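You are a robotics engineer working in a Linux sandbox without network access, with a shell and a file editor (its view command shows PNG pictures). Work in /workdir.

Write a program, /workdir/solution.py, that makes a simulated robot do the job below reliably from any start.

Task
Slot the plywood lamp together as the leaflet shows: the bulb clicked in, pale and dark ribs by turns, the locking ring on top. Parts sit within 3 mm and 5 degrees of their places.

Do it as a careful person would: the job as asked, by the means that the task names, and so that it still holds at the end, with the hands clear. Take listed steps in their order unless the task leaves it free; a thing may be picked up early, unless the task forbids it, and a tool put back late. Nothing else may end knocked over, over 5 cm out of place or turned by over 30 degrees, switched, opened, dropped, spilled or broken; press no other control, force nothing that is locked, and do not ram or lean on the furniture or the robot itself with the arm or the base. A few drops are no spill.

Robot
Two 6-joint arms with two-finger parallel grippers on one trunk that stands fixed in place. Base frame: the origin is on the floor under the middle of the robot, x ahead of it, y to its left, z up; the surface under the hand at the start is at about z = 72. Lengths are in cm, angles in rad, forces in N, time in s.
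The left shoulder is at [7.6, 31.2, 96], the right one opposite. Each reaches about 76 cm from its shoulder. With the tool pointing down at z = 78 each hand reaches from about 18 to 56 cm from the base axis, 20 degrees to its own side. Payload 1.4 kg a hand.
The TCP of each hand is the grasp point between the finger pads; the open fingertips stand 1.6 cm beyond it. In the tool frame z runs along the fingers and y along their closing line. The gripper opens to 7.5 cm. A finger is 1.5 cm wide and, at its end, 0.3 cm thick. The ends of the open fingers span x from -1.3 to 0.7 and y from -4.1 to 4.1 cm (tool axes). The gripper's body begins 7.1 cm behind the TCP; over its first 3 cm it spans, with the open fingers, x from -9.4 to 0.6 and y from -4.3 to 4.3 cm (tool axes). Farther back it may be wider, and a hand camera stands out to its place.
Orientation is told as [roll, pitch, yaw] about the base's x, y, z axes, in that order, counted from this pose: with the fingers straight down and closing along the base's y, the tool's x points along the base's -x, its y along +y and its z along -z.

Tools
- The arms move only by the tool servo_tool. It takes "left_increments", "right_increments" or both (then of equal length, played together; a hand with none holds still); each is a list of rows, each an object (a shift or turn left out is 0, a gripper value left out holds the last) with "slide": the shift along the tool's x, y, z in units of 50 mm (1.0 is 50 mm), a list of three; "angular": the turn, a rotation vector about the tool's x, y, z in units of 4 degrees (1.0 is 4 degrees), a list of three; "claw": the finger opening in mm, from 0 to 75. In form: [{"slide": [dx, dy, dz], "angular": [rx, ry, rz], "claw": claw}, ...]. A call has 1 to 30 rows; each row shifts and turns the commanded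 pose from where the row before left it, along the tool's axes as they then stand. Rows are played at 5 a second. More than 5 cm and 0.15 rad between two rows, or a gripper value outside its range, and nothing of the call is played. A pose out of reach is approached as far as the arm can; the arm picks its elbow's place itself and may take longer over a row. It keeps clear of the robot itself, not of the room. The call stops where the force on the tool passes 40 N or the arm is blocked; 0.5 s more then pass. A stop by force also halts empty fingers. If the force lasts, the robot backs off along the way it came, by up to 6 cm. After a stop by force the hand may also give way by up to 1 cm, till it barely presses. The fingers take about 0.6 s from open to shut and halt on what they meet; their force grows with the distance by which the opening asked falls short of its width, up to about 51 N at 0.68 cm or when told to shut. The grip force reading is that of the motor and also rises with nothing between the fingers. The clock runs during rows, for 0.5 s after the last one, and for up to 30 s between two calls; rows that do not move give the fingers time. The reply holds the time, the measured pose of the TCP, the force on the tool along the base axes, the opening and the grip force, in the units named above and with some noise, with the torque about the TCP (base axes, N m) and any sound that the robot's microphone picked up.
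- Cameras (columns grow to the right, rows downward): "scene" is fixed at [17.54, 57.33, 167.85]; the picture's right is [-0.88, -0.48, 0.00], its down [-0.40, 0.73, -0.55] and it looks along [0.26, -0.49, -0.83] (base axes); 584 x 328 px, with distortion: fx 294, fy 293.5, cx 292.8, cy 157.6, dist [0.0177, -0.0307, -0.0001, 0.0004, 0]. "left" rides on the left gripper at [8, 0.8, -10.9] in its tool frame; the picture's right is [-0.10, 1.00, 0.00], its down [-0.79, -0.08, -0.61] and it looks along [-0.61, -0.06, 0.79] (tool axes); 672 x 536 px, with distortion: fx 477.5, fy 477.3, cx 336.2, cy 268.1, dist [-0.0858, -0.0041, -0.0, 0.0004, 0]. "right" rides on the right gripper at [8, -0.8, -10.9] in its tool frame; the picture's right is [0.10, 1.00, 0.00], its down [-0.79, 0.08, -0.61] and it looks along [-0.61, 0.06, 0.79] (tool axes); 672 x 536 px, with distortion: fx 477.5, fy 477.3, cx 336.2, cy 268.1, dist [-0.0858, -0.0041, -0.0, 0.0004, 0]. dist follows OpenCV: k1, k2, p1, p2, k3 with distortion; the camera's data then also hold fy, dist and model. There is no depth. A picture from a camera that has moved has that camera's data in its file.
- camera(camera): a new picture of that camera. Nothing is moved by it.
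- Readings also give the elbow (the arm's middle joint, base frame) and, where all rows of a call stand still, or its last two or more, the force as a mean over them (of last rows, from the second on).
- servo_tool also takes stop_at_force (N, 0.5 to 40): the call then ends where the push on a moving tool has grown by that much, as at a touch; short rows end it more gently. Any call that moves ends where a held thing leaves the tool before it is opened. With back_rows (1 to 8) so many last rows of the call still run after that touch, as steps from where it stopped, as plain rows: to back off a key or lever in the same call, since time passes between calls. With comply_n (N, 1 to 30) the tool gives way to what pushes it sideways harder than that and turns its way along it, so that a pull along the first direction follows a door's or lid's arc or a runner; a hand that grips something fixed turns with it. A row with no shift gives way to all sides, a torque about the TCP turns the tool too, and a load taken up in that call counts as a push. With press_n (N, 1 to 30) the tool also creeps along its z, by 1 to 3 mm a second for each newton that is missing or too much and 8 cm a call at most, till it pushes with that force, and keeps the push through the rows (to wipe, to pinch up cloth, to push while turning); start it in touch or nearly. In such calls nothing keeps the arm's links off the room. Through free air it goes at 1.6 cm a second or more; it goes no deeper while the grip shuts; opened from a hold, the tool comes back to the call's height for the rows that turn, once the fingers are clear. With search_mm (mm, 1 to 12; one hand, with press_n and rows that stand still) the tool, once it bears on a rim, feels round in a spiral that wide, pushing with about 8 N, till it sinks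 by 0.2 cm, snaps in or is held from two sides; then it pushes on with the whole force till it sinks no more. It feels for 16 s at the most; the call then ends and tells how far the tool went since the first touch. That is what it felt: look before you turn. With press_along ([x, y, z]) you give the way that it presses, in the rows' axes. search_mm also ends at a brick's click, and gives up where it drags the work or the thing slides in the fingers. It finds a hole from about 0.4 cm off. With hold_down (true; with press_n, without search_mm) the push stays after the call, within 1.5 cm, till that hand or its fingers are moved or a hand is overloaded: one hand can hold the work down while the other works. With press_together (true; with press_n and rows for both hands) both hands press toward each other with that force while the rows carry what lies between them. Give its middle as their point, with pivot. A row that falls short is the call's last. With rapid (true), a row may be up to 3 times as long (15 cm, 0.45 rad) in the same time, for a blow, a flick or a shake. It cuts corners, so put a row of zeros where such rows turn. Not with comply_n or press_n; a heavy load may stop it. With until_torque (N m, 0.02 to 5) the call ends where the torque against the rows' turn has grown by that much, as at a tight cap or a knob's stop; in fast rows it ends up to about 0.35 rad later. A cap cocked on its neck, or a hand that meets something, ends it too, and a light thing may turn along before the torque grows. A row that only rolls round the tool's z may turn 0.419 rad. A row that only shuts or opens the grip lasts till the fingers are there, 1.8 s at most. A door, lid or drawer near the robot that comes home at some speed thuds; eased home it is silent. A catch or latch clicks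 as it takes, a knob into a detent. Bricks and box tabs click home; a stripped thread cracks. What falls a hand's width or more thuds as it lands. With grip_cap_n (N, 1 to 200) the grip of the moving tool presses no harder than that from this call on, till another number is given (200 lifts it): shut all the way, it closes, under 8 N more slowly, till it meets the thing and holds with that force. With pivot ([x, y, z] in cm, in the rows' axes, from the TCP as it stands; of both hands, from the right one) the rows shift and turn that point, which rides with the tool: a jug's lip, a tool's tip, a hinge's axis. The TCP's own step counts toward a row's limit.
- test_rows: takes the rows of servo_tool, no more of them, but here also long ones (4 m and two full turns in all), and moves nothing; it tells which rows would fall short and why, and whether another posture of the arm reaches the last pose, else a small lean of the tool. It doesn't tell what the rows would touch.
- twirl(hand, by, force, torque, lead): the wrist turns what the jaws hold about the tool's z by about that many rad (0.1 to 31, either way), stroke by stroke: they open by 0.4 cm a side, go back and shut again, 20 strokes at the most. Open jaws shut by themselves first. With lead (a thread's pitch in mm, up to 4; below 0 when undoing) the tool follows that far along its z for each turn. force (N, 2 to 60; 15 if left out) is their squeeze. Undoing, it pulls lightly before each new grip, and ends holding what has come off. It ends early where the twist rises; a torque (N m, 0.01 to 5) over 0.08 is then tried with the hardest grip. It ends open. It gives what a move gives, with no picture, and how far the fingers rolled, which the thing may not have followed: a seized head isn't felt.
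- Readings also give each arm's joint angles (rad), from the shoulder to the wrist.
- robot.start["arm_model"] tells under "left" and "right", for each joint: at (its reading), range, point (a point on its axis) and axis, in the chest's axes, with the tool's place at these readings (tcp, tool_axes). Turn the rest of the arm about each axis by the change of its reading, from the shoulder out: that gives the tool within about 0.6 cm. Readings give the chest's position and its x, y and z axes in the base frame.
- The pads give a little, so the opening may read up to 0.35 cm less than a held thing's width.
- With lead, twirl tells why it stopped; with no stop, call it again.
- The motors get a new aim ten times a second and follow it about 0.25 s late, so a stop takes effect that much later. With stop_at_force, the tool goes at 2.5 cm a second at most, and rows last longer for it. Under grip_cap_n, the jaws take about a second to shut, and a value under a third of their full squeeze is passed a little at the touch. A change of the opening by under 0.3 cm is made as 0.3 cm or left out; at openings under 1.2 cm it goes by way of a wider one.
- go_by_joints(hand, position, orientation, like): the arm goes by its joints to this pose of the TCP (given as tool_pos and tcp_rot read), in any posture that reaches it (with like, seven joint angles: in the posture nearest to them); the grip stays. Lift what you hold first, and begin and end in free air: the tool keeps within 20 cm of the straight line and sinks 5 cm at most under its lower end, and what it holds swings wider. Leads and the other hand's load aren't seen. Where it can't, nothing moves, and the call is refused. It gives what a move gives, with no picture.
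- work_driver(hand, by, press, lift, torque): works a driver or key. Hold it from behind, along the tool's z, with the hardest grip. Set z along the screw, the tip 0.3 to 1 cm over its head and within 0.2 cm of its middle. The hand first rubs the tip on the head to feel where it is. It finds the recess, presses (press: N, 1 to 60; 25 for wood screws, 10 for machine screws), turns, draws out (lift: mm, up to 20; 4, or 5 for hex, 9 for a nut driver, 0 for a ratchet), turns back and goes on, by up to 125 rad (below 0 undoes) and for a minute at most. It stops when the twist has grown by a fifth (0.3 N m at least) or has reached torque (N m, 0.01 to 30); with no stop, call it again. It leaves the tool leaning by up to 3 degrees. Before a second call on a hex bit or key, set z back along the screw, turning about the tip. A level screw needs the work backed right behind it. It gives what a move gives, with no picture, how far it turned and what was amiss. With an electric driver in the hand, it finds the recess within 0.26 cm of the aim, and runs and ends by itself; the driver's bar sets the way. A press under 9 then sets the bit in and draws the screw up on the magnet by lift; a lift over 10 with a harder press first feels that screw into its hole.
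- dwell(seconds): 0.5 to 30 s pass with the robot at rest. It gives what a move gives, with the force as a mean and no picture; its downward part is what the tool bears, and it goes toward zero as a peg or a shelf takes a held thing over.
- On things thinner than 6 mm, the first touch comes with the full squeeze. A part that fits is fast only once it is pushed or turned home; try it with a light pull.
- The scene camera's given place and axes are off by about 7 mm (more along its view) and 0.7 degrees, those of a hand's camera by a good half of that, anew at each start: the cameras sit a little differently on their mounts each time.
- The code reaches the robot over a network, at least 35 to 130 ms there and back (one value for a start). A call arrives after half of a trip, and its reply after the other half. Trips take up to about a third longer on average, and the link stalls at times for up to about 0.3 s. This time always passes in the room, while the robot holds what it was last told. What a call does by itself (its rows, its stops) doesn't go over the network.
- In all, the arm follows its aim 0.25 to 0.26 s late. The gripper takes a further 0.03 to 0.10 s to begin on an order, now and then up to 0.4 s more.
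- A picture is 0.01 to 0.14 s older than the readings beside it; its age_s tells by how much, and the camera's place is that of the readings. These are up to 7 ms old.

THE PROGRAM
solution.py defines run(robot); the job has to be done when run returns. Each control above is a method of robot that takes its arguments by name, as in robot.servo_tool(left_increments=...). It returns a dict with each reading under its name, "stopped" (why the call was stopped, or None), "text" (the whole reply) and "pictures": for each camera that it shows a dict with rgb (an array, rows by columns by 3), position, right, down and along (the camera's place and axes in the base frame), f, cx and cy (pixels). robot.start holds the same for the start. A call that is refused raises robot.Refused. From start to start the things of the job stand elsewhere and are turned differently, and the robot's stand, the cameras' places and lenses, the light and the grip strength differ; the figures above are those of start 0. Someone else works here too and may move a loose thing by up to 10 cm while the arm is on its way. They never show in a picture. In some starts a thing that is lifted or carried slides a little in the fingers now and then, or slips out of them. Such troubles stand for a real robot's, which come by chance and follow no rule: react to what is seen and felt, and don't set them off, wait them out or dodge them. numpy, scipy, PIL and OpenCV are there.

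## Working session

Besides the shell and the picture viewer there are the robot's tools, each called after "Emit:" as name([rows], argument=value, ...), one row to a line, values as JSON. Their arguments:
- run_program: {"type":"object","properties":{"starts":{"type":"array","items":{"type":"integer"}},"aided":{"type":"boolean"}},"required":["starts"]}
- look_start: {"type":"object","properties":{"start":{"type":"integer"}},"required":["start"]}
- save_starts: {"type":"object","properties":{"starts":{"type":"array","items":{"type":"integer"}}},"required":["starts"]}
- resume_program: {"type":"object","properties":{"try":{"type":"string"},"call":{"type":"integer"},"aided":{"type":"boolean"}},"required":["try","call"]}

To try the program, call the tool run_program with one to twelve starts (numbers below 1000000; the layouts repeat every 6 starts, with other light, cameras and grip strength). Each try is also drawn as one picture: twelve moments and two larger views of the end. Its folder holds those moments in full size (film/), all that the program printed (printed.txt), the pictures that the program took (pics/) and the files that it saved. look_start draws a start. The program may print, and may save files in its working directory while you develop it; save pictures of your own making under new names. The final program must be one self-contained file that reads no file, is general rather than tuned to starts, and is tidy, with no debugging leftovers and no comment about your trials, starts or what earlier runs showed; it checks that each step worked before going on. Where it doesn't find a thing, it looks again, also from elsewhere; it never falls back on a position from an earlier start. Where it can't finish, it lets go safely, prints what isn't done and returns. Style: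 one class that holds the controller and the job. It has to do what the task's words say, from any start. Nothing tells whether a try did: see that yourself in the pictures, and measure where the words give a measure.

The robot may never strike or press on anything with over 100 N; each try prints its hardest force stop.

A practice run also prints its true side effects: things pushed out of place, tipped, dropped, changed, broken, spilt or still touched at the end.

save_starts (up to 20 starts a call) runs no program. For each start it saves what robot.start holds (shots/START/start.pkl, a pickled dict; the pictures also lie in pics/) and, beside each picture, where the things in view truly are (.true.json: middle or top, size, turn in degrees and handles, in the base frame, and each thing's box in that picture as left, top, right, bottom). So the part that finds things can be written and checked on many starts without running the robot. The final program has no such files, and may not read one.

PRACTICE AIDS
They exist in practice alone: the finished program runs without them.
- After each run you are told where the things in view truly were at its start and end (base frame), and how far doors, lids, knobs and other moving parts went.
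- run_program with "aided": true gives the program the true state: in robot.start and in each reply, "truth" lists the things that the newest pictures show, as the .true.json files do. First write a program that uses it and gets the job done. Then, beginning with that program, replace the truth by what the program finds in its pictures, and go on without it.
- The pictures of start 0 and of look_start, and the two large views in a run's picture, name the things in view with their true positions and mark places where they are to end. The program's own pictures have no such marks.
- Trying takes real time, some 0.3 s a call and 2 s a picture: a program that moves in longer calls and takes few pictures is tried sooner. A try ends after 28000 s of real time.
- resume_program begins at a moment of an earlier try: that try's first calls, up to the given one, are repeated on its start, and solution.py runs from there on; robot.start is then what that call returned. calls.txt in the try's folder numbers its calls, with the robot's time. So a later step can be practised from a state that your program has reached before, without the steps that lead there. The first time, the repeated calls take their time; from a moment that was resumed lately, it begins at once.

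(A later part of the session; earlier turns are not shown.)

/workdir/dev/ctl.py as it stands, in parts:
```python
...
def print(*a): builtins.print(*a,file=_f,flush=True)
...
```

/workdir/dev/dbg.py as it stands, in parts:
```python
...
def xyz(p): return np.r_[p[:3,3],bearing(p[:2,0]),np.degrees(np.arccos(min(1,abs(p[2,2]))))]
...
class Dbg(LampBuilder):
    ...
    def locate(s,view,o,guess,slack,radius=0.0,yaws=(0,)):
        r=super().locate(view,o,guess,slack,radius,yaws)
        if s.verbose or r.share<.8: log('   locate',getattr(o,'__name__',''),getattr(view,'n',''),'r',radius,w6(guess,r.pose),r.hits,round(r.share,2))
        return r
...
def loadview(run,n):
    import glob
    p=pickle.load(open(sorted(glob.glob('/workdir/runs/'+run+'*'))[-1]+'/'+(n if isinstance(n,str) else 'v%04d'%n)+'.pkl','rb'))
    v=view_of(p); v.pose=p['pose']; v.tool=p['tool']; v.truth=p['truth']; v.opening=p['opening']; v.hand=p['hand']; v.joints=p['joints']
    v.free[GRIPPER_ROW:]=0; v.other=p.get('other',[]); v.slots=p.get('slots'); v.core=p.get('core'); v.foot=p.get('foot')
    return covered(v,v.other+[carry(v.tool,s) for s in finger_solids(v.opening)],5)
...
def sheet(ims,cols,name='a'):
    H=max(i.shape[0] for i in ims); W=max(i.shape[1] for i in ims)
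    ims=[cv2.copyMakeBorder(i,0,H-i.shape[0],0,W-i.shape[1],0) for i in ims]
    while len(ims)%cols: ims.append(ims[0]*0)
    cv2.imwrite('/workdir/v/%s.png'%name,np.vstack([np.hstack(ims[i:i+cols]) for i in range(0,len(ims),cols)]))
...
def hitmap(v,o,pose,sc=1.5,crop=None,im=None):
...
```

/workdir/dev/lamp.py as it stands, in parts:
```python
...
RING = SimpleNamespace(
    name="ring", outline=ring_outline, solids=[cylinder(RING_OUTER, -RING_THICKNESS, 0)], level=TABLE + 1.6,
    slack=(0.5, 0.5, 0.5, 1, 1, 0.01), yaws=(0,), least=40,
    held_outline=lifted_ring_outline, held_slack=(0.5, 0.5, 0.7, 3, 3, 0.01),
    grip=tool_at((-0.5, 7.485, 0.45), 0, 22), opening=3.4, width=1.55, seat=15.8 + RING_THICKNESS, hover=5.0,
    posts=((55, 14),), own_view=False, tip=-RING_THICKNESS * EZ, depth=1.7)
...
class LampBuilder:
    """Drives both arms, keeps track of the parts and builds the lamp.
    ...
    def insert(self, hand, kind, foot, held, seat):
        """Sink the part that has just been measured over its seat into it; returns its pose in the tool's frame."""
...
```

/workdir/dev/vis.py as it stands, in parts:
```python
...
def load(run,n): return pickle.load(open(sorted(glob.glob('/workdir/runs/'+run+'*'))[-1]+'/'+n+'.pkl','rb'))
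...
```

```bash
cd /workdir && cat dev/dbg.py dev/full_dev.py dev/ed.py dev/build.sh
```

```text
import pickle, builtins, time, sys
import numpy as np, cv2
import lamp
from lamp import *
np.set_printoptions(precision=2,suppress=True,linewidth=220)
_f=[None]
def log(*a):
    if _f[0] is None: _f[0]=open('log.txt','w')
    builtins.print(*a,file=_f[0],flush=True)
def g6(a,b):
    v=gap(a,b); return np.r_[v[:3],np.degrees(v[3:])]
def w6(a,b):
    v=(gap(a,b).reshape(2,3)@a[:3,:3].T).ravel(); return np.r_[v[:3],np.degrees(v[3:])]
def xyz(p): return np.r_[p[:3,3],bearing(p[:2,0]),np.degrees(np.arccos(min(1,abs(p[2,2]))))]
class Spy:
    "counts calls like calls.txt and keeps the last picture"
    def __init__(s,r): s.r=r; s.start=r.start; s.Refused=r.Refused; s.n=0; s.truth=r.start.get('truth'); s.pic=None
    def __getattr__(s,name):
        def f(**k):
            s.n+=1; out=getattr(s.r,name)(**k); s.truth=out.get('truth',s.truth)
            if name=='camera': s.pic=out['pictures'][k['camera']]
            return out
        return f
STATE=('chain','faults','command','told_mount','mount','foot')
class Dbg(LampBuilder):
    verbose=True
    def __init__(s,robot,state=None):
        robot=Spy(robot); s.tag=''
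        if state is None: super().__init__(robot)
        else:
            s.__dict__.update(pickle.load(open('/workdir/runs/'+state+'.state','rb'))); s.robot=robot; robot.n=s.calls
    def mark(s,name):
        s.reply=s.robot.dwell(seconds=0.5); s.calls=s.robot.n
        d={k:v for k,v in s.__dict__.items() if k not in('robot','views')}
        pickle.dump(d,open(name+'.state','wb')); log('MARK',name,'call',s.calls)
    def note(s,hand,what=''):
        ex=[l for l in s.reply['text'].split('\n') if not l.startswith(('t:','left_','right_','chest')) and 'joints allow' not in l and not l.startswith(('stops so far','stopped in'))]
        log(' ',s.robot.n,what,hand[0],'at',s.tool(hand)[:3,3],'lag',w6(s.aim(hand),s.tool(hand)),'F',s.reply[hand+'_force'],'w',s.opening(hand),(s.reply['stopped'] or '')[:90],ex or '')
    def move(s,hand,path,*a,**k):
        n=s.robot.n; ok=super().move(hand,path,*a,**k)
        if n==s.robot.n: log('  UNREACHABLE',hand,xyz(path[-1]))
        elif s.verbose or not ok or 'sound' in s.reply['text'] or 'heard' in s.reply['text']: s.note(hand)
        return ok
    def grip(s,hand,*a,**k):
        w=super().grip(hand,*a,**k)
        if s.verbose: s.note(hand,'grip')
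        return w
    def look(s,hand,name=None):
        v=super().look(hand); v.n=s.robot.n
        p=dict(s.robot.pic); p.update(other=v.other,slots=list(s.slots),core=list(s.core),foot=s.foot,pose=v.pose,tool=v.tool,hand=hand,opening=v.opening,joints=v.joints,truth=s.robot.truth,mount=s.mount[hand])
        pickle.dump(p,open((name or 'v%04d'%s.robot.n)+'.pkl','wb'))
        return v
    def jlag(s,hand,what=''):
        "joint lag (deg) and joint torque from the force reading"
        p,pts,ax=forward(s.chain[hand],s.joints(hand)); J=np.c_[np.cross(ax,p[:3,3]-pts),ax].T
        lag=np.linalg.solve(J,(gap(s.told(hand),s.command[hand]).reshape(2,3)@s.told(hand)[:3,:3].T).ravel())
        tau=J.T@np.r_[np.array(s.reply[hand+'_force'])/100,s.reply[hand+'_wrist_torque']]
        log('   J',what,np.degrees(lag),tau); return lag,tau
    def locate(s,view,o,guess,slack,radius=0.0,yaws=(0,)):
        r=super().locate(view,o,guess,slack,radius,yaws)
        if s.verbose or r.share<.8: log('   locate',getattr(o,'__name__',''),getattr(view,'n',''),'r',radius,w6(guess,r.pose),r.hits,round(r.share,2))
        return r
    def measure(s,hand,kind,held,*a,**k):
        foot,new=super().measure(hand,kind,held,*a,**k); r=s.result; p=inverse(foot)@r.pose; p=spin(-30*round(bearing(p[:2,0])/30))@p
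        log('   measure',kind.name,s.robot.n,g6(held,new),r.hits,round(r.share,2),'in foot',g6(pose_of(kind.tip),p@pose_of(kind.tip)),s.truth_near(kind,r.pose)); return foot,new
    def truth_near(s,kind,pose):
        rs=[x for x in s.robot.truth or [] if kind.name in x['name']]
        if not rs: return ''
        x=min(rs,key=lambda x: np.linalg.norm(np.array(x['centre'])-carry(pose,[7.75,0,7.95]))); return 'TRUE',x['centre'],x['yaw'],x['tilt']
    def seek(s,hand,kind,place,goal):
        s.at=(place,goal,kind); s.where(hand,'before'); ok=super().seek(hand,kind,place,goal); s.at=None; log('   seek',kind.name,ok); return ok
    at=None
    def where(s,hand,what=''):
        place,goal,kind=s.at; t=place@pose_of(kind.tip); log('    >',s.robot.n,what,g6(t,s.tool(hand)@inverse(goal)@t),s.reply[hand+'_force'])
    def creep(s,hand,*a,**k):
        super().creep(hand,*a,**k)
        if s.at: s.where(hand)
    def press(s,hand,kind,place,goal,forces):
        s.at=(place,goal,kind); ok=super().press(hand,kind,place,goal,forces); s.at=None; return ok
    def grasp(s,hand,kind,o,pose,grip):
        held=super().grasp(hand,kind,o,pose,grip)
        log('  grasp',kind.name,s.robot.n,'yaw',round(bearing(-s.tool(hand)[:2,0])),None if held is None else g6(grip,inverse(held)),s.opening(hand)); return held
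    def see_notch(s,foot,seat):
        out=super().see_notch(foot,seat); w,p=s.wheel; log('   wheel',g6(p,w.pose),w.hits,round(w.share,2),'notch',out); return out
    def swing(s,hand,held,target):
        n=s.robot.n; a=xyz(s.foot); super().swing(hand,held,target); log('  swing',s.robot.n-n,'calls from',a[:4],'target',xyz(target)[:4],'got',xyz(s.foot)[:4])
    def inspect(s,hand,kind,*a,**k):
        e=super().inspect(hand,kind,*a,**k); log('  inspect',kind.name,s.robot.n,None if e is None else g6(np.eye(4),e)); return e
    def reaches(s,hand,path):
        ok=super().reaches(hand,path)
        if not ok: log('  not reachable',hand,xyz(path[-1]))
        return ok
    def true(s,name,k=0): return [x for x in s.robot.truth if x['name']==name][k]
def loadview(run,n):
    import glob
    p=pickle.load(open(sorted(glob.glob('/workdir/runs/'+run+'*'))[-1]+'/'+(n if isinstance(n,str) else 'v%04d'%n)+'.pkl','rb'))
    v=view_of(p); v.pose=p['pose']; v.tool=p['tool']; v.truth=p['truth']; v.opening=p['opening']; v.hand=p['hand']; v.joints=p['joints']
    v.free[GRIPPER_ROW:]=0; v.other=p.get('other',[]); v.slots=p.get('slots'); v.core=p.get('core'); v.foot=p.get('foot')
    return covered(v,v.other+[carry(v.tool,s) for s in finger_solids(v.opening)],5)
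def overlay(v,items,sc=1,crop=None,mask=True):
    im=v.rgb.astype(np.uint8)[...,::-1].copy()
    if mask: im[(cv2.dilate(v.free,np.ones((3,3)))>0)&(v.free==0)]=(255,128,0)
    im=cv2.resize(im,None,fx=sc,fy=sc,interpolation=cv2.INTER_CUBIC)
    for outline_of,pose in items:
        o=outline_of((inverse(pose)@v.pose)[:3,3]); uv,n=draw(v,o,inverse(v.pose)@pose)
        for (a,b),k in zip(uv,o[:,9]):
            if abs(a)<2000 and abs(b)<2000: cv2.circle(im,(int(((a+.5)*sc-.5)*16),int(((b+.5)*sc-.5)*16)),16,[(0,255,0),(255,0,255),(0,0,255),(0,200,255)][int(k)],-1,cv2.LINE_AA,4)
    if crop is not None: x,y,w,h=[int(c*sc) for c in crop]; im=im[max(y,0):max(y,0)+h,max(x,0):max(x,0)+w]
    return cv2.rotate(im,cv2.ROTATE_180)
def sheet(ims,cols,name='a'):
    H=max(i.shape[0] for i in ims); W=max(i.shape[1] for i in ims)
    ims=[cv2.copyMakeBorder(i,0,H-i.shape[0],0,W-i.shape[1],0) for i in ims]
    while len(ims)%cols: ims.append(ims[0]*0)
    cv2.imwrite('/workdir/v/%s.png'%name,np.vstack([np.hstack(ims[i:i+cols]) for i in range(0,len(ims),cols)]))
def replaced(run,state='cal'):
    "views of a run, placed with the calibration of a saved state"
    import glob
    d=sorted(glob.glob('/workdir/runs/'+run+'*'))[-1]
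    c=LampBuilder.__new__(LampBuilder); c.__dict__.update(pickle.load(open(d+'/'+state+'.state','rb')))
    out=[]
    for f in sorted(glob.glob(d+'/v*.pkl')):
        n=int(f[-8:-4])
        if n<c.calls: v=c.place_view(loadview(run,n)); v.n=n; out.append(v)
    return c,out
def hitmap(v,o,pose,sc=1.5,crop=None,im=None):
    if im is None:
        im=v.rgb.astype(np.uint8)[...,::-1].copy(); im=np.clip(255*(im/255.)**0.7,0,255).astype(np.uint8)
        im[(cv2.dilate(v.free,np.ones((3,3)))>0)&(v.free==0)]=(255,128,0)
        im=cv2.resize(im,None,fx=sc,fy=sc,interpolation=cv2.INTER_CUBIC)
    rel=inverse(v.pose)@pose; ol=o(inverse(rel)[:3,3]); uv,n=draw(v,ol,rel); seen=is_free(v,uv)
    m=find_edges(v,ol,rel,2); u2=pixels(v,carry(rel,m.points)); hit=u2[np.abs(((m.target-u2)*m.normal).sum(1))<1]
    for p,c in [(p,(0,0,255)) for p in uv[seen]]+[(p,(0,255,0)) for p in hit]:
        cv2.circle(im,(int(((p[0]+.5)*sc-.5)*16),int(((p[1]+.5)*sc-.5)*16)),22,c,-1,cv2.LINE_AA,4)
    return im
def cut(im,crop,sc=1.5):
    x,y,w,h=[int(c*sc) for c in crop]; return cv2.rotate(im[y:y+h,x:x+w],cv2.ROTATE_180)
import sys; sys.path.insert(0,'/workdir/dev')
from dbg import *
def run(robot):
    c=Dbg(robot); c.verbose=False; t=time.time()
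    c.prepare(); log({k:xyz(p) for k,p in c.loose.items()},[(xyz(r.pose),r.paleness) for r in c.racks.values()],time.time()-t); c.mark('prep')
    for kind in (BULB,TUBE,WHEEL):
        log('=====',kind.name); c.fit_core(kind); log(xyz(c.foot),time.time()-t); c.mark(kind.name)
    for h in c.rib_hands():
        while c.racks[h].ribs:
            log('===== rib',len(c.slots),time.time()-t); c.fit_rib(h); c.mark('rib%d'%len(c.slots))
    log('===== ring'); h=c.lay_ring(); c.park(h); c.inspect(OTHER[h],RING,shift(z=RING.seat)); c.mark('ring')
def sub(f,a,b,n=1):
    f='/workdir/dev/'+f; s=open(f).read(); assert s.count(a)>=1,(f,a); open(f,'w').write(s.replace(a,b) if n==0 else s.replace(a,b,n))
def between(f,a,b,new):
    f='/workdir/dev/'+f; s=open(f).read(); i=s.index(a); j=s.index(b,i) if b else len(s); open(f,'w').write(s[:i]+new+s[j:])
P1,P2,P3,P4,P5,DBG='p1_geom.py','p2_vision.py','p3_parts.py','p4_ctl.py','p5_job.py','dbg.py'
cd /workdir/dev; cat p[0-9]*.py > lamp.py
```

```bash
cd /workdir && ls runs/ | tail -8; ls runs/023_start2 | grep -v "^v0" | head -40; tail -30 runs/023_start2/log.txt; sed -n 655,715p runs/023_start2/calls.txt | cut -c1-220
```

```text
018_start1
019_start1
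020_start1
021_start1
021_start2
022_start1
023_start2
023_start3
bulb.state
calls.txt
film
film.png
log.txt
pics
prep.state
printed.txt
rib1.state
rib10.state
rib11.state
rib12.state
rib2.state
rib3.state
rib4.state
rib5.state
rib6.state
rib7.state
rib8.state
rib9.state
solution.py
tube.state
wheel.state
   measure rib 633 [-0.01  0.05  0.01 -0.01  0.08  0.03] 80 0.71 in foot [ 0.36  0.02  2.16  1.39 -0.05  0.1 ] ('TRUE', [37.0, -6.7, 84.7], -153.0, 2)
   wheel [ 0.03 -0.14 15.25  0.13  0.27 -2.09] 59 0.78 notch None
   locate <lambda> 636 r 1.2 [-0.11  0.04 -0.11 -0.04  0.08  0.52] 139 0.79
   measure rib 636 [-0.01  0.   -0.    0.    0.01  0.  ] 121 0.73 in foot [ 2.64 -0.4   2.84  1.48 -0.3  -0.29] ('TRUE', [34.9, -7.3, 85.3], -153.0, 2)
   wheel [ 0.05 -0.22 15.3   0.06  0.21 -2.14] 67 0.88 notch [ 5.94 -0.44 15.28]
   locate <lambda> 641 r 1.2 [ 0.07 -0.07  0.05 -0.29  0.06 -0.65] 98 0.7
   locate <lambda> 642 r 1.2 [-0.07  0.07 -0.12 -0.02  0.07  0.6 ] 138 0.8
   measure rib 642 [ 0.06  0.02  0.02 -0.   -0.17 -0.02] 81 0.72 in foot [ 0.35  0.04  2.31  1.76 -0.26  0.15] ('TRUE', [37.1, -6.6, 84.8], -153.0, 2)
   wheel [ 0.02 -0.14 15.26  0.2   0.22 -2.89] 60 0.8 notch [ 5.91 -0.44 15.24]
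    > 645 before [-0.09 -0.02  1.73 -0.13  0.01 -0.01] [-0.7, -0.8, -0.3]
    > 646  [ 0.07 -0.02  0.97 -0.17 -0.05  0.03] [-0.3, -0.1, 1.0]
    > 647  [ 0.09 -0.05  0.42 -0.09 -0.33  0.07] [0.6, 0.2, 0.6]
   seek rib True
    > 648  [ 0.09 -0.07 -0.07 -0.21 -0.16  0.07] [-0.4, -1.3, 3.9]
    > 649  [ 0.11  0.   -0.1  -0.16 -0.28 -0.02] [-1.1, -0.3, 4.8]
    > 650  [ 0.13 -0.1  -0.15 -0.17 -0.16  0.15] [-1.7, -1.2, 9.4]
    > 651  [-0.01 -0.05 -0.02 -0.1   0.23  0.05] [-0.6, -0.2, 1.7]
   locate <lambda> 652 r 1.2 [ 0.01  0.04  0.03 -0.34 -0.05 -0.46] 101 0.69
   locate <lambda> 653 r 1.2 [-0.01 -0.04 -0.11 -0.06  0.11  0.43] 138 0.78
   measure rib 653 [-0.1  -0.03 -0.2  -0.03  0.34  0.03] 62 0.75 in foot [-0.06  0.07 -0.23  1.42  0.49 -0.06] ('TRUE', [37.4, -6.6, 82.5], -153.0, 1)
    > 655  [ 0.1   0.04 -0.08 -0.08 -0.01 -0.21] [0.4, -2.4, 4.3]
    > 656  [ 0.06  0.12 -0.03 -0.2   0.03 -0.37] [-1.1, -1.3, 1.9]
   locate <lambda> 657 r 2.5 [ 0.95 -0.54 -0.03 -0.09 -0.28 -1.98] 103 0.7
  swing 4 calls from [ 44.96  -4.74  74.4  -34.41] target [44.14 -4.23 74.4   5.16] got [45.09 -4.77 74.4   3.18]
MARK rib12 call 660
===== ring
  grasp ring 673 yaw -82 None 3.4
  grasp ring 685 yaw -82 None 3.44
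  grasp ring 697 yaw -82 None 3.44
  grasp ring 709 yaw -83 None 3.44
655 911.7 s servo_tool
656 912.9 s servo_tool
657 912.9 s camera
658 914.4 s servo_tool
659 916.4 s servo_tool
660 917.4 s dwell
661 919.0 s servo_tool
662 922.6 s servo_tool
663 922.7 s test_rows
664 925.3 s servo_tool
665 925.3 s camera
666 925.6 s test_rows
667 930.0 s servo_tool
668 930.1 s camera
669 931.6 s servo_tool
670 932.8 s servo_tool
671 933.7 s servo_tool
672 933.8 s camera
673 935.5 s servo_tool
674 935.6 s test_rows
675 937.6 s servo_tool
676 941.0 s servo_tool
677 941.0 s camera
678 941.4 s test_rows
679 945.8 s servo_tool
680 945.8 s camera
681 947.3 s servo_tool
682 948.5 s servo_tool
683 949.4 s servo_tool
684 949.5 s camera
685 951.4 s servo_tool
686 951.5 s test_rows
687 953.5 s servo_tool
688 956.9 s servo_tool
689 956.9 s camera
690 957.3 s test_rows
691 961.7 s servo_tool
692 961.8 s camera
693 963.2 s servo_tool
694 964.4 s servo_tool
695 965.6 s servo_tool
696 965.6 s camera
697 967.3 s servo_tool
698 967.4 s test_rows
699 969.4 s servo_tool
700 972.8 s servo_tool
701 972.9 s camera
702 973.2 s test_rows
703 977.6 s servo_tool
704 977.6 s camera
705 979.3 s servo_tool
706 980.5 s servo_tool
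707 981.7 s servo_tool
708 981.7 s camera
709 983.4 s servo_tool
```

```bash
cd /workdir && cat runs/023_start3/log.txt | cut -c1-250; ls runs/023_start2/pics | tail -20; ls runs/023_start2/film
```

```text
   locate ring_outline 3 r 50 [ 37.21 -25.15  -0.1   -0.77  -0.18  -0.  ] 21 0.2
   locate ring_outline 5 r 50 [ 39.72 -27.73  -0.36   1.41   0.99  -0.  ] 23 0.29
   locate ring_outline 7 r 50 [28.39  5.18 -0.01 -0.18  0.15  0.  ] 15 0.34
   locate ring_outline 9 r 50 [ 35.05 -10.95  -0.16  -0.08   0.48  -0.  ] 13 0.22
   locate ring_outline 11 r 50 [30.45  1.14  0.08 -0.15 -0.31  0.  ] 10 0.22
   locate ring_outline 13 r 50 [-24.3  -21.43  -0.08   0.05  -0.23  -0.  ] 13 0.21
   locate ring_outline 20 r 50 [-5.55 23.86  0.    0.1   0.04 -0.  ] 45 0.74
{'bulb': array([ 32.42, -19.64,  71.96,  -0.  ,   0.  ]), 'tube': array([ 57.54, -10.12,  87.88,   0.  ,   0.3 ]), 'wheel': array([ 38.43, -30.81,  73.33,  -2.4 ,   0.13]), 'ring': array([39.56, 23.9 , 73.47,  0.  ,  0.13])} [(array([ 62.21,  23.57, 
MARK prep call 36
===== bulb
  grasp bulb 50 yaw 21 [-0.03 -0.03 -0.01 -0.05  0.06  0.15] 2.69
   measure bulb 54 [-0.21 -0.15  0.11 -0.46  0.62  0.  ] 42 0.93 in foot [ 0.01 -0.47  2.96 -0.24  0.22 -0.85] 
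   measure bulb 59 [-0.06  0.05  0.03 -0.59  0.65 -0.  ] 41 0.93 in foot [ 0.06  0.08  0.84 -0.82  0.6   0.35] 
    > 62 before [ 0.01  0.    1.2   0.11 -0.15 -0.09] [-0.4, -0.2, -0.4]
    > 63  [-0.06 -0.09  0.31  0.07  0.01 -0.09] [-1.6, -2.0, 0.0]
   seek bulb True
    > 64  [-0.07  0.05  0.09  0.    0.23  0.02] [4.7, 3.6, 4.3]
    > 65  [-0.1  -0.05 -0.04 -0.03  0.34  0.03] [-0.8, -1.0, 9.6]
    > 66  [-0.14 -0.01 -0.11  0.    0.23  0.03] [0.2, 0.2, 13.3]
  67  r at [40.45 -5.08 75.68] lag [ 2.89  2.04  4.61  3.79 -6.01  0.09] F [-0.3, -0.1, 18.5] w 2.69  ['heard: snap']
    > 67  [-0.09 -0.09 -0.25 -0.1   0.2   0.01] [-0.3, -0.1, 18.5]
    > 68  [ 0.03 -0.08 -0.06 -0.1  -0.03 -0.11] [-4.3, -2.3, 1.8]
    > 70  [-0.2  -0.06 -0.16 -0.55  0.67  0.01] [-2.8, -1.1, 12.7]
    > 71  [-0.24 -0.02 -0.31 -0.5   0.86  0.13] [-1.7, 0.2, 22.3]
    > 72  [-0.21  0.08  0.06 -0.86  0.64  0.15] [0.9, -0.2, 3.7]
   locate <lambda> 75 r 1.2 [-0.29  0.8  -0.07  0.28 -0.09 -0.41] 12 0.06
  inspect bulb 75 [ 0.01 -0.   -0.05 -0.31  0.35 -0.  ]
[40.91 -4.55 74.4  -6.01  0.  ] 123.42732238769531
MARK bulb call 76
===== tube
  not reachable right [  44.72  -14.16   95.   -158.92   25.  ]
  not reachable right [  40.29  -15.87   99.12 -158.92   25.  ]
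  not reachable right [  38.46   -6.93   97.81 -158.92   25.  ]
  not reachable right [  44.94  -23.72   97.81 -158.92   25.  ]
724_left.json
724_left.png
729_left.json
729_left.png
732_left.json
732_left.png
736_left.json
736_left.png
742_left.json
742_left.png
745_left.json
745_left.png
749_left.json
749_left.png
754_left.json
754_left.png
757_left.json
757_left.png
761_left.json
761_left.png
00_0s.png
01_34s.png
02_81s.png
03_117s.png
04_165s.png
05_242s.png
06_302s.png
07_424s.png
08_594s.png
09_770s.png
10_858s.png
11_983s.png
```

```bash
cd /workdir && sed -n 60,85p runs/023_start3/calls.txt; cat runs/023_start3/printed.txt | tail -5; grep -n "MARK bulb" -B8 runs/023_start2/log.txt | cut -c1-200;  cat > /tmp/a.py <<E
import sys; sys.path.insert(0,'/workdir/dev')
from dbg import *
c=LampBuilder.__new__(LampBuilder); c.__dict__.update(pickle.load(open('/workdir/runs/023_start2/rib12.state','rb')))
ims=[]
pose=c.loose['ring']
for n in (665,668,672):
    v=loadview('023_start2',n)
    r=c.locate(v,ring_outline,pose,RING.slack,1.5); pose=r.pose; print(n,xyz(pose),r.hits,r.seen,r.share,xyz(v.tool))
    ims.append(cv2.rotate(hitmap(v,ring_outline,pose,1),cv2.ROTATE_180))
sheet(ims,3)
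E
python3 /tmp/a.py
```

```text
60 97.6 s servo_tool
61 98.5 s servo_tool
62 99.5 s servo_tool
63 101.5 s servo_tool
64 102.9 s servo_tool
65 104.2 s servo_tool
66 105.6 s servo_tool
67 107.0 s servo_tool
68 108.9 s servo_tool
69 111.8 s servo_tool
70 114.7 s servo_tool
71 116.7 s servo_tool
72 119.1 s servo_tool
73 120.0 s servo_tool
74 122.0 s servo_tool
75 122.1 s camera
76 123.5 s dwell
77 126.7 s servo_tool
    pose, view = self.find(hand, kind)
                 ~~~~~~~~~^^^^^^^^^^^^
  File "/workdir/dev/lamp.py", line 913, in find
    raise Trouble(f"the {kind.name} is not to be found")
RuntimeError: the tube is not to be found
21-  67  r at [44.09 -4.19 75.76] lag [ 2.96  2.05  5.5   3.85 -6.61 -0.2 ] F [-0.1, 1.2, 19.7] w 2.66  ['heard: snap']
22-    > 67  [-0.18  0.09 -0.33  0.26  0.71 -0.17] [-0.1, 1.2, 19.7]
23-    > 68  [-0.04  0.12 -0.04  0.29  0.38 -0.07] [-3.8, -2.6, -1.2]
24-    > 70  [-0.18  0.12 -0.27 -0.01  0.5   0.37] [-1.6, -0.1, 15.0]
25-    > 71  [-0.45  0.02 -0.53 -0.12  0.91  0.27] [-0.2, 1.1, 22.7]
26-    > 72  [-0.04  0.13  0.01  0.16  0.27  0.26] [-0.9, 0.3, -0.6]
27-  inspect bulb 75 [-0.    0.01 -0.02 -0.22  0.48 -0.  ]
28-[44.16 -4.24 74.4   5.11  0.  ] 120.08021974563599
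29:MARK bulb call 76
665 [38.56 22.73 73.31  0.    0.55] 101 111 0.9099099099099099 [ 28.56  23.17  95.09 167.02   8.17]
668 [38.5  22.42 73.37  0.    0.36] 54 62 0.8709677419354839 [45.74 25.94 78.85 97.58 21.48]
672 [38.43 22.2  73.38  0.    0.31] 33 40 0.825 [45.96 23.84 73.81 97.33 22.1 ]
```

View /workdir/v/a.png

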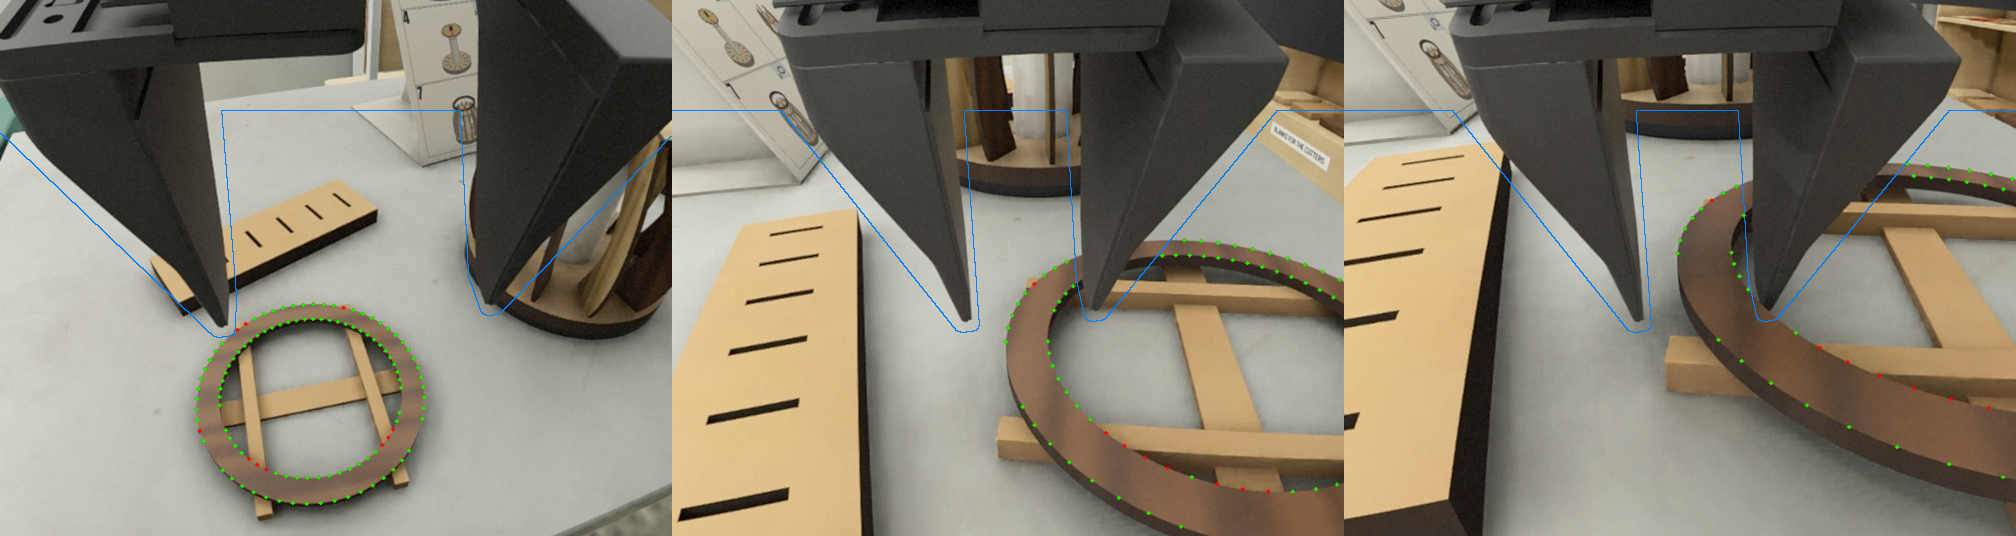

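```bash
cd /workdir && grep -E "=====|wheel \[|swing|inspect" runs/023_start2/log.txt | cut -c1-130
```

```text
===== bulb
  inspect bulb 75 [-0.    0.01 -0.02 -0.22  0.48 -0.  ]
===== tube
  inspect tube 114 [ 0.06 -0.1  -0.12 -0.31 -0.29  0.  ]
===== wheel
  inspect wheel 148 [-0.11  0.09  0.02 -0.07  0.01 -0.28]
===== rib 0 200.87262606620789
   wheel [ 0.05  0.12 15.21 -0.17 -0.07 -0.23] 162 0.99 notch [ 5.95  0.1  15.21]
   wheel [ 0.05  0.14 15.22 -0.14 -0.04 -0.61] 155 0.95 notch [ 5.95  0.07 15.22]
  swing 9 calls from [44.09 -4.25 74.4   5.04] target [ 44.   -6.   74.4 -58. ] got [ 45.01  -5.22  74.4  -55.99]
===== rib 1 293.596693277359
   wheel [ 0.02  0.12 15.21 -0.18 -0.06  1.89] 133 0.99 notch [ 5.91  0.32 15.22]
   wheel [ 0.    0.09 15.19 -0.23 -0.04  1.8 ] 126 0.93 notch [ 5.9   0.28 15.19]
  swing 5 calls from [ 45.22  -4.96  74.4  -56.17] target [  44.    -4.    74.4 -118. ] got [  43.93   -3.82   74.4  -117.59]
===== rib 2 378.24925661087036
   wheel [-0.01 -0.01 15.22 -0.14 -0.08  1.8 ] 157 0.97 notch [ 5.89  0.17 15.23]
   wheel [-0.01  0.01 15.22 -0.13 -0.11  1.85] 148 0.91 notch [ 5.89  0.2  15.23]
  swing 5 calls from [  44.17   -3.54   74.4  -117.76] target [  44.    -4.    74.4 -178. ] got [  44.68   -3.64   74.4  -175.81]
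===== rib 3 468.3546860218048
   wheel [-0.02  0.13 15.23 -0.16  0.09  2.97] 140 0.97 notch [ 5.88  0.44 15.22]
   wheel [-0.03  0.1  15.23 -0.15  0.11  1.98] 131 0.91 notch [ 5.87  0.3  15.21]
  swing 5 calls from [  44.91   -3.32   74.4  -175.78] target [ 44.   -4.   74.4 122. ] got [ 44.53  -3.61  74.4  123.3 ]
===== rib 4 556.9800314903259
   wheel [ 0.02  0.12 15.25 -0.09  0.18  4.25] 130 0.97 notch [ 5.91  0.55 15.23]
   wheel [ 0.    0.1  15.25 -0.05  0.22  3.28] 118 0.88 notch [ 5.89  0.43 15.23]
  swing 5 calls from [ 44.63  -3.43  74.4  123.11] target [44.  -4.  74.4 62. ] got [44.51 -3.37 74.4  63.99]
===== rib 5 648.7888195514679
   wheel [ 0.05  0.11 15.25 -0.04  0.22  3.6 ] 121 0.97 notch [ 5.94  0.48 15.23]
   wheel [ 0.05  0.1  15.26  0.03  0.27  3.31] 110 0.88 notch [ 5.94  0.44 15.23]
  swing 4 calls from [44.6  -3.21 74.4  63.69] target [44.   0.5 74.4 28. ] got [43.46 -0.37 74.4  26.56]
===== rib 6 739.7144618034363
   wheel [ 0.   -0.1  15.28  0.1   0.01  0.76] 98 0.95 notch [ 5.9  -0.02 15.28]
   wheel [ 0.   -0.05 15.24  0.16  0.06  0.17] 90 0.88 notch [ 5.9  -0.04 15.23]
  swing 5 calls from [43.66 -0.16 74.4  26.47] target [44.  -3.  74.4 88. ] got [44.32 -2.96 74.4  88.36]
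===== rib 7 835.3647668361664
   wheel [ 0.03 -0.15 15.25  0.14  0.2  -0.38] 92 0.93 notch [ 5.93 -0.19 15.23]
   wheel [ 0.03 -0.11 15.23  0.15  0.3  -0.73] 84 0.85 notch [ 5.93 -0.18 15.2 ]
  swing 5 calls from [44.42 -3.18 74.4  88.2 ] target [ 44.   -4.   74.4 148. ] got [ 44.59  -4.17  74.4  147.28]
===== rib 8 927.7735750675201
   wheel [ 0.09 -0.17 15.24  0.28  0.42 -2.05] 88 0.93 notch [ 5.98 -0.38 15.2 ]
   wheel [ 0.07 -0.14 15.22  0.21  0.53 -2.75] 82 0.85 notch [ 5.97 -0.43 15.17]
  swing 5 calls from [ 44.66  -4.36  74.4  147.25] target [  44.    -4.    74.4 -152. ] got [  44.17   -4.28   74.4  -152.6 ]
===== rib 9 1012.3805973529816
   wheel [ 0.07 -0.17 15.25  0.2   0.37 -0.61] 86 0.88 notch [ 5.97 -0.23 15.22]
   wheel [ 0.07 -0.13 15.23  0.08  0.56 -1.27] 78 0.85 notch [ 5.97 -0.26 15.17]
  swing 5 calls from [  44.29   -4.49   74.4  -152.62] target [ 44.   -4.   74.4 -92. ] got [ 44.29  -4.31  74.4  -93.02]
===== rib 10 1099.607167005539
   wheel [ 0.03 -0.15 15.2   0.23  0.28 -0.29] 77 0.9 notch [ 5.93 -0.17 15.17]
   wheel [ 0.06 -0.1  15.16  0.2   0.54 -1.16] 70 0.83 notch [ 5.96 -0.22 15.11]
  swing 5 calls from [ 44.38  -4.47  74.4  -92.87] target [ 44.   -4.   74.4 -32. ] got [ 44.81  -4.51  74.4  -34.45]
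===== rib 11 1179.2985117435455
   wheel [ 0.03 -0.22 15.27  0.23  0.07 -0.85] 67 0.89 notch [ 5.93 -0.31 15.26]
   wheel [ 0.03 -0.14 15.25  0.13  0.27 -2.09] 59 0.78 notch None
   wheel [ 0.05 -0.22 15.3   0.06  0.21 -2.14] 67 0.88 notch [ 5.94 -0.44 15.28]
   wheel [ 0.02 -0.14 15.26  0.2   0.22 -2.89] 60 0.8 notch [ 5.91 -0.44 15.24]
  swing 4 calls from [ 44.96  -4.74  74.4  -34.41] target [44.14 -4.23 74.4   5.16] got [45.09 -4.77 74.4   3.18]
===== ring
```

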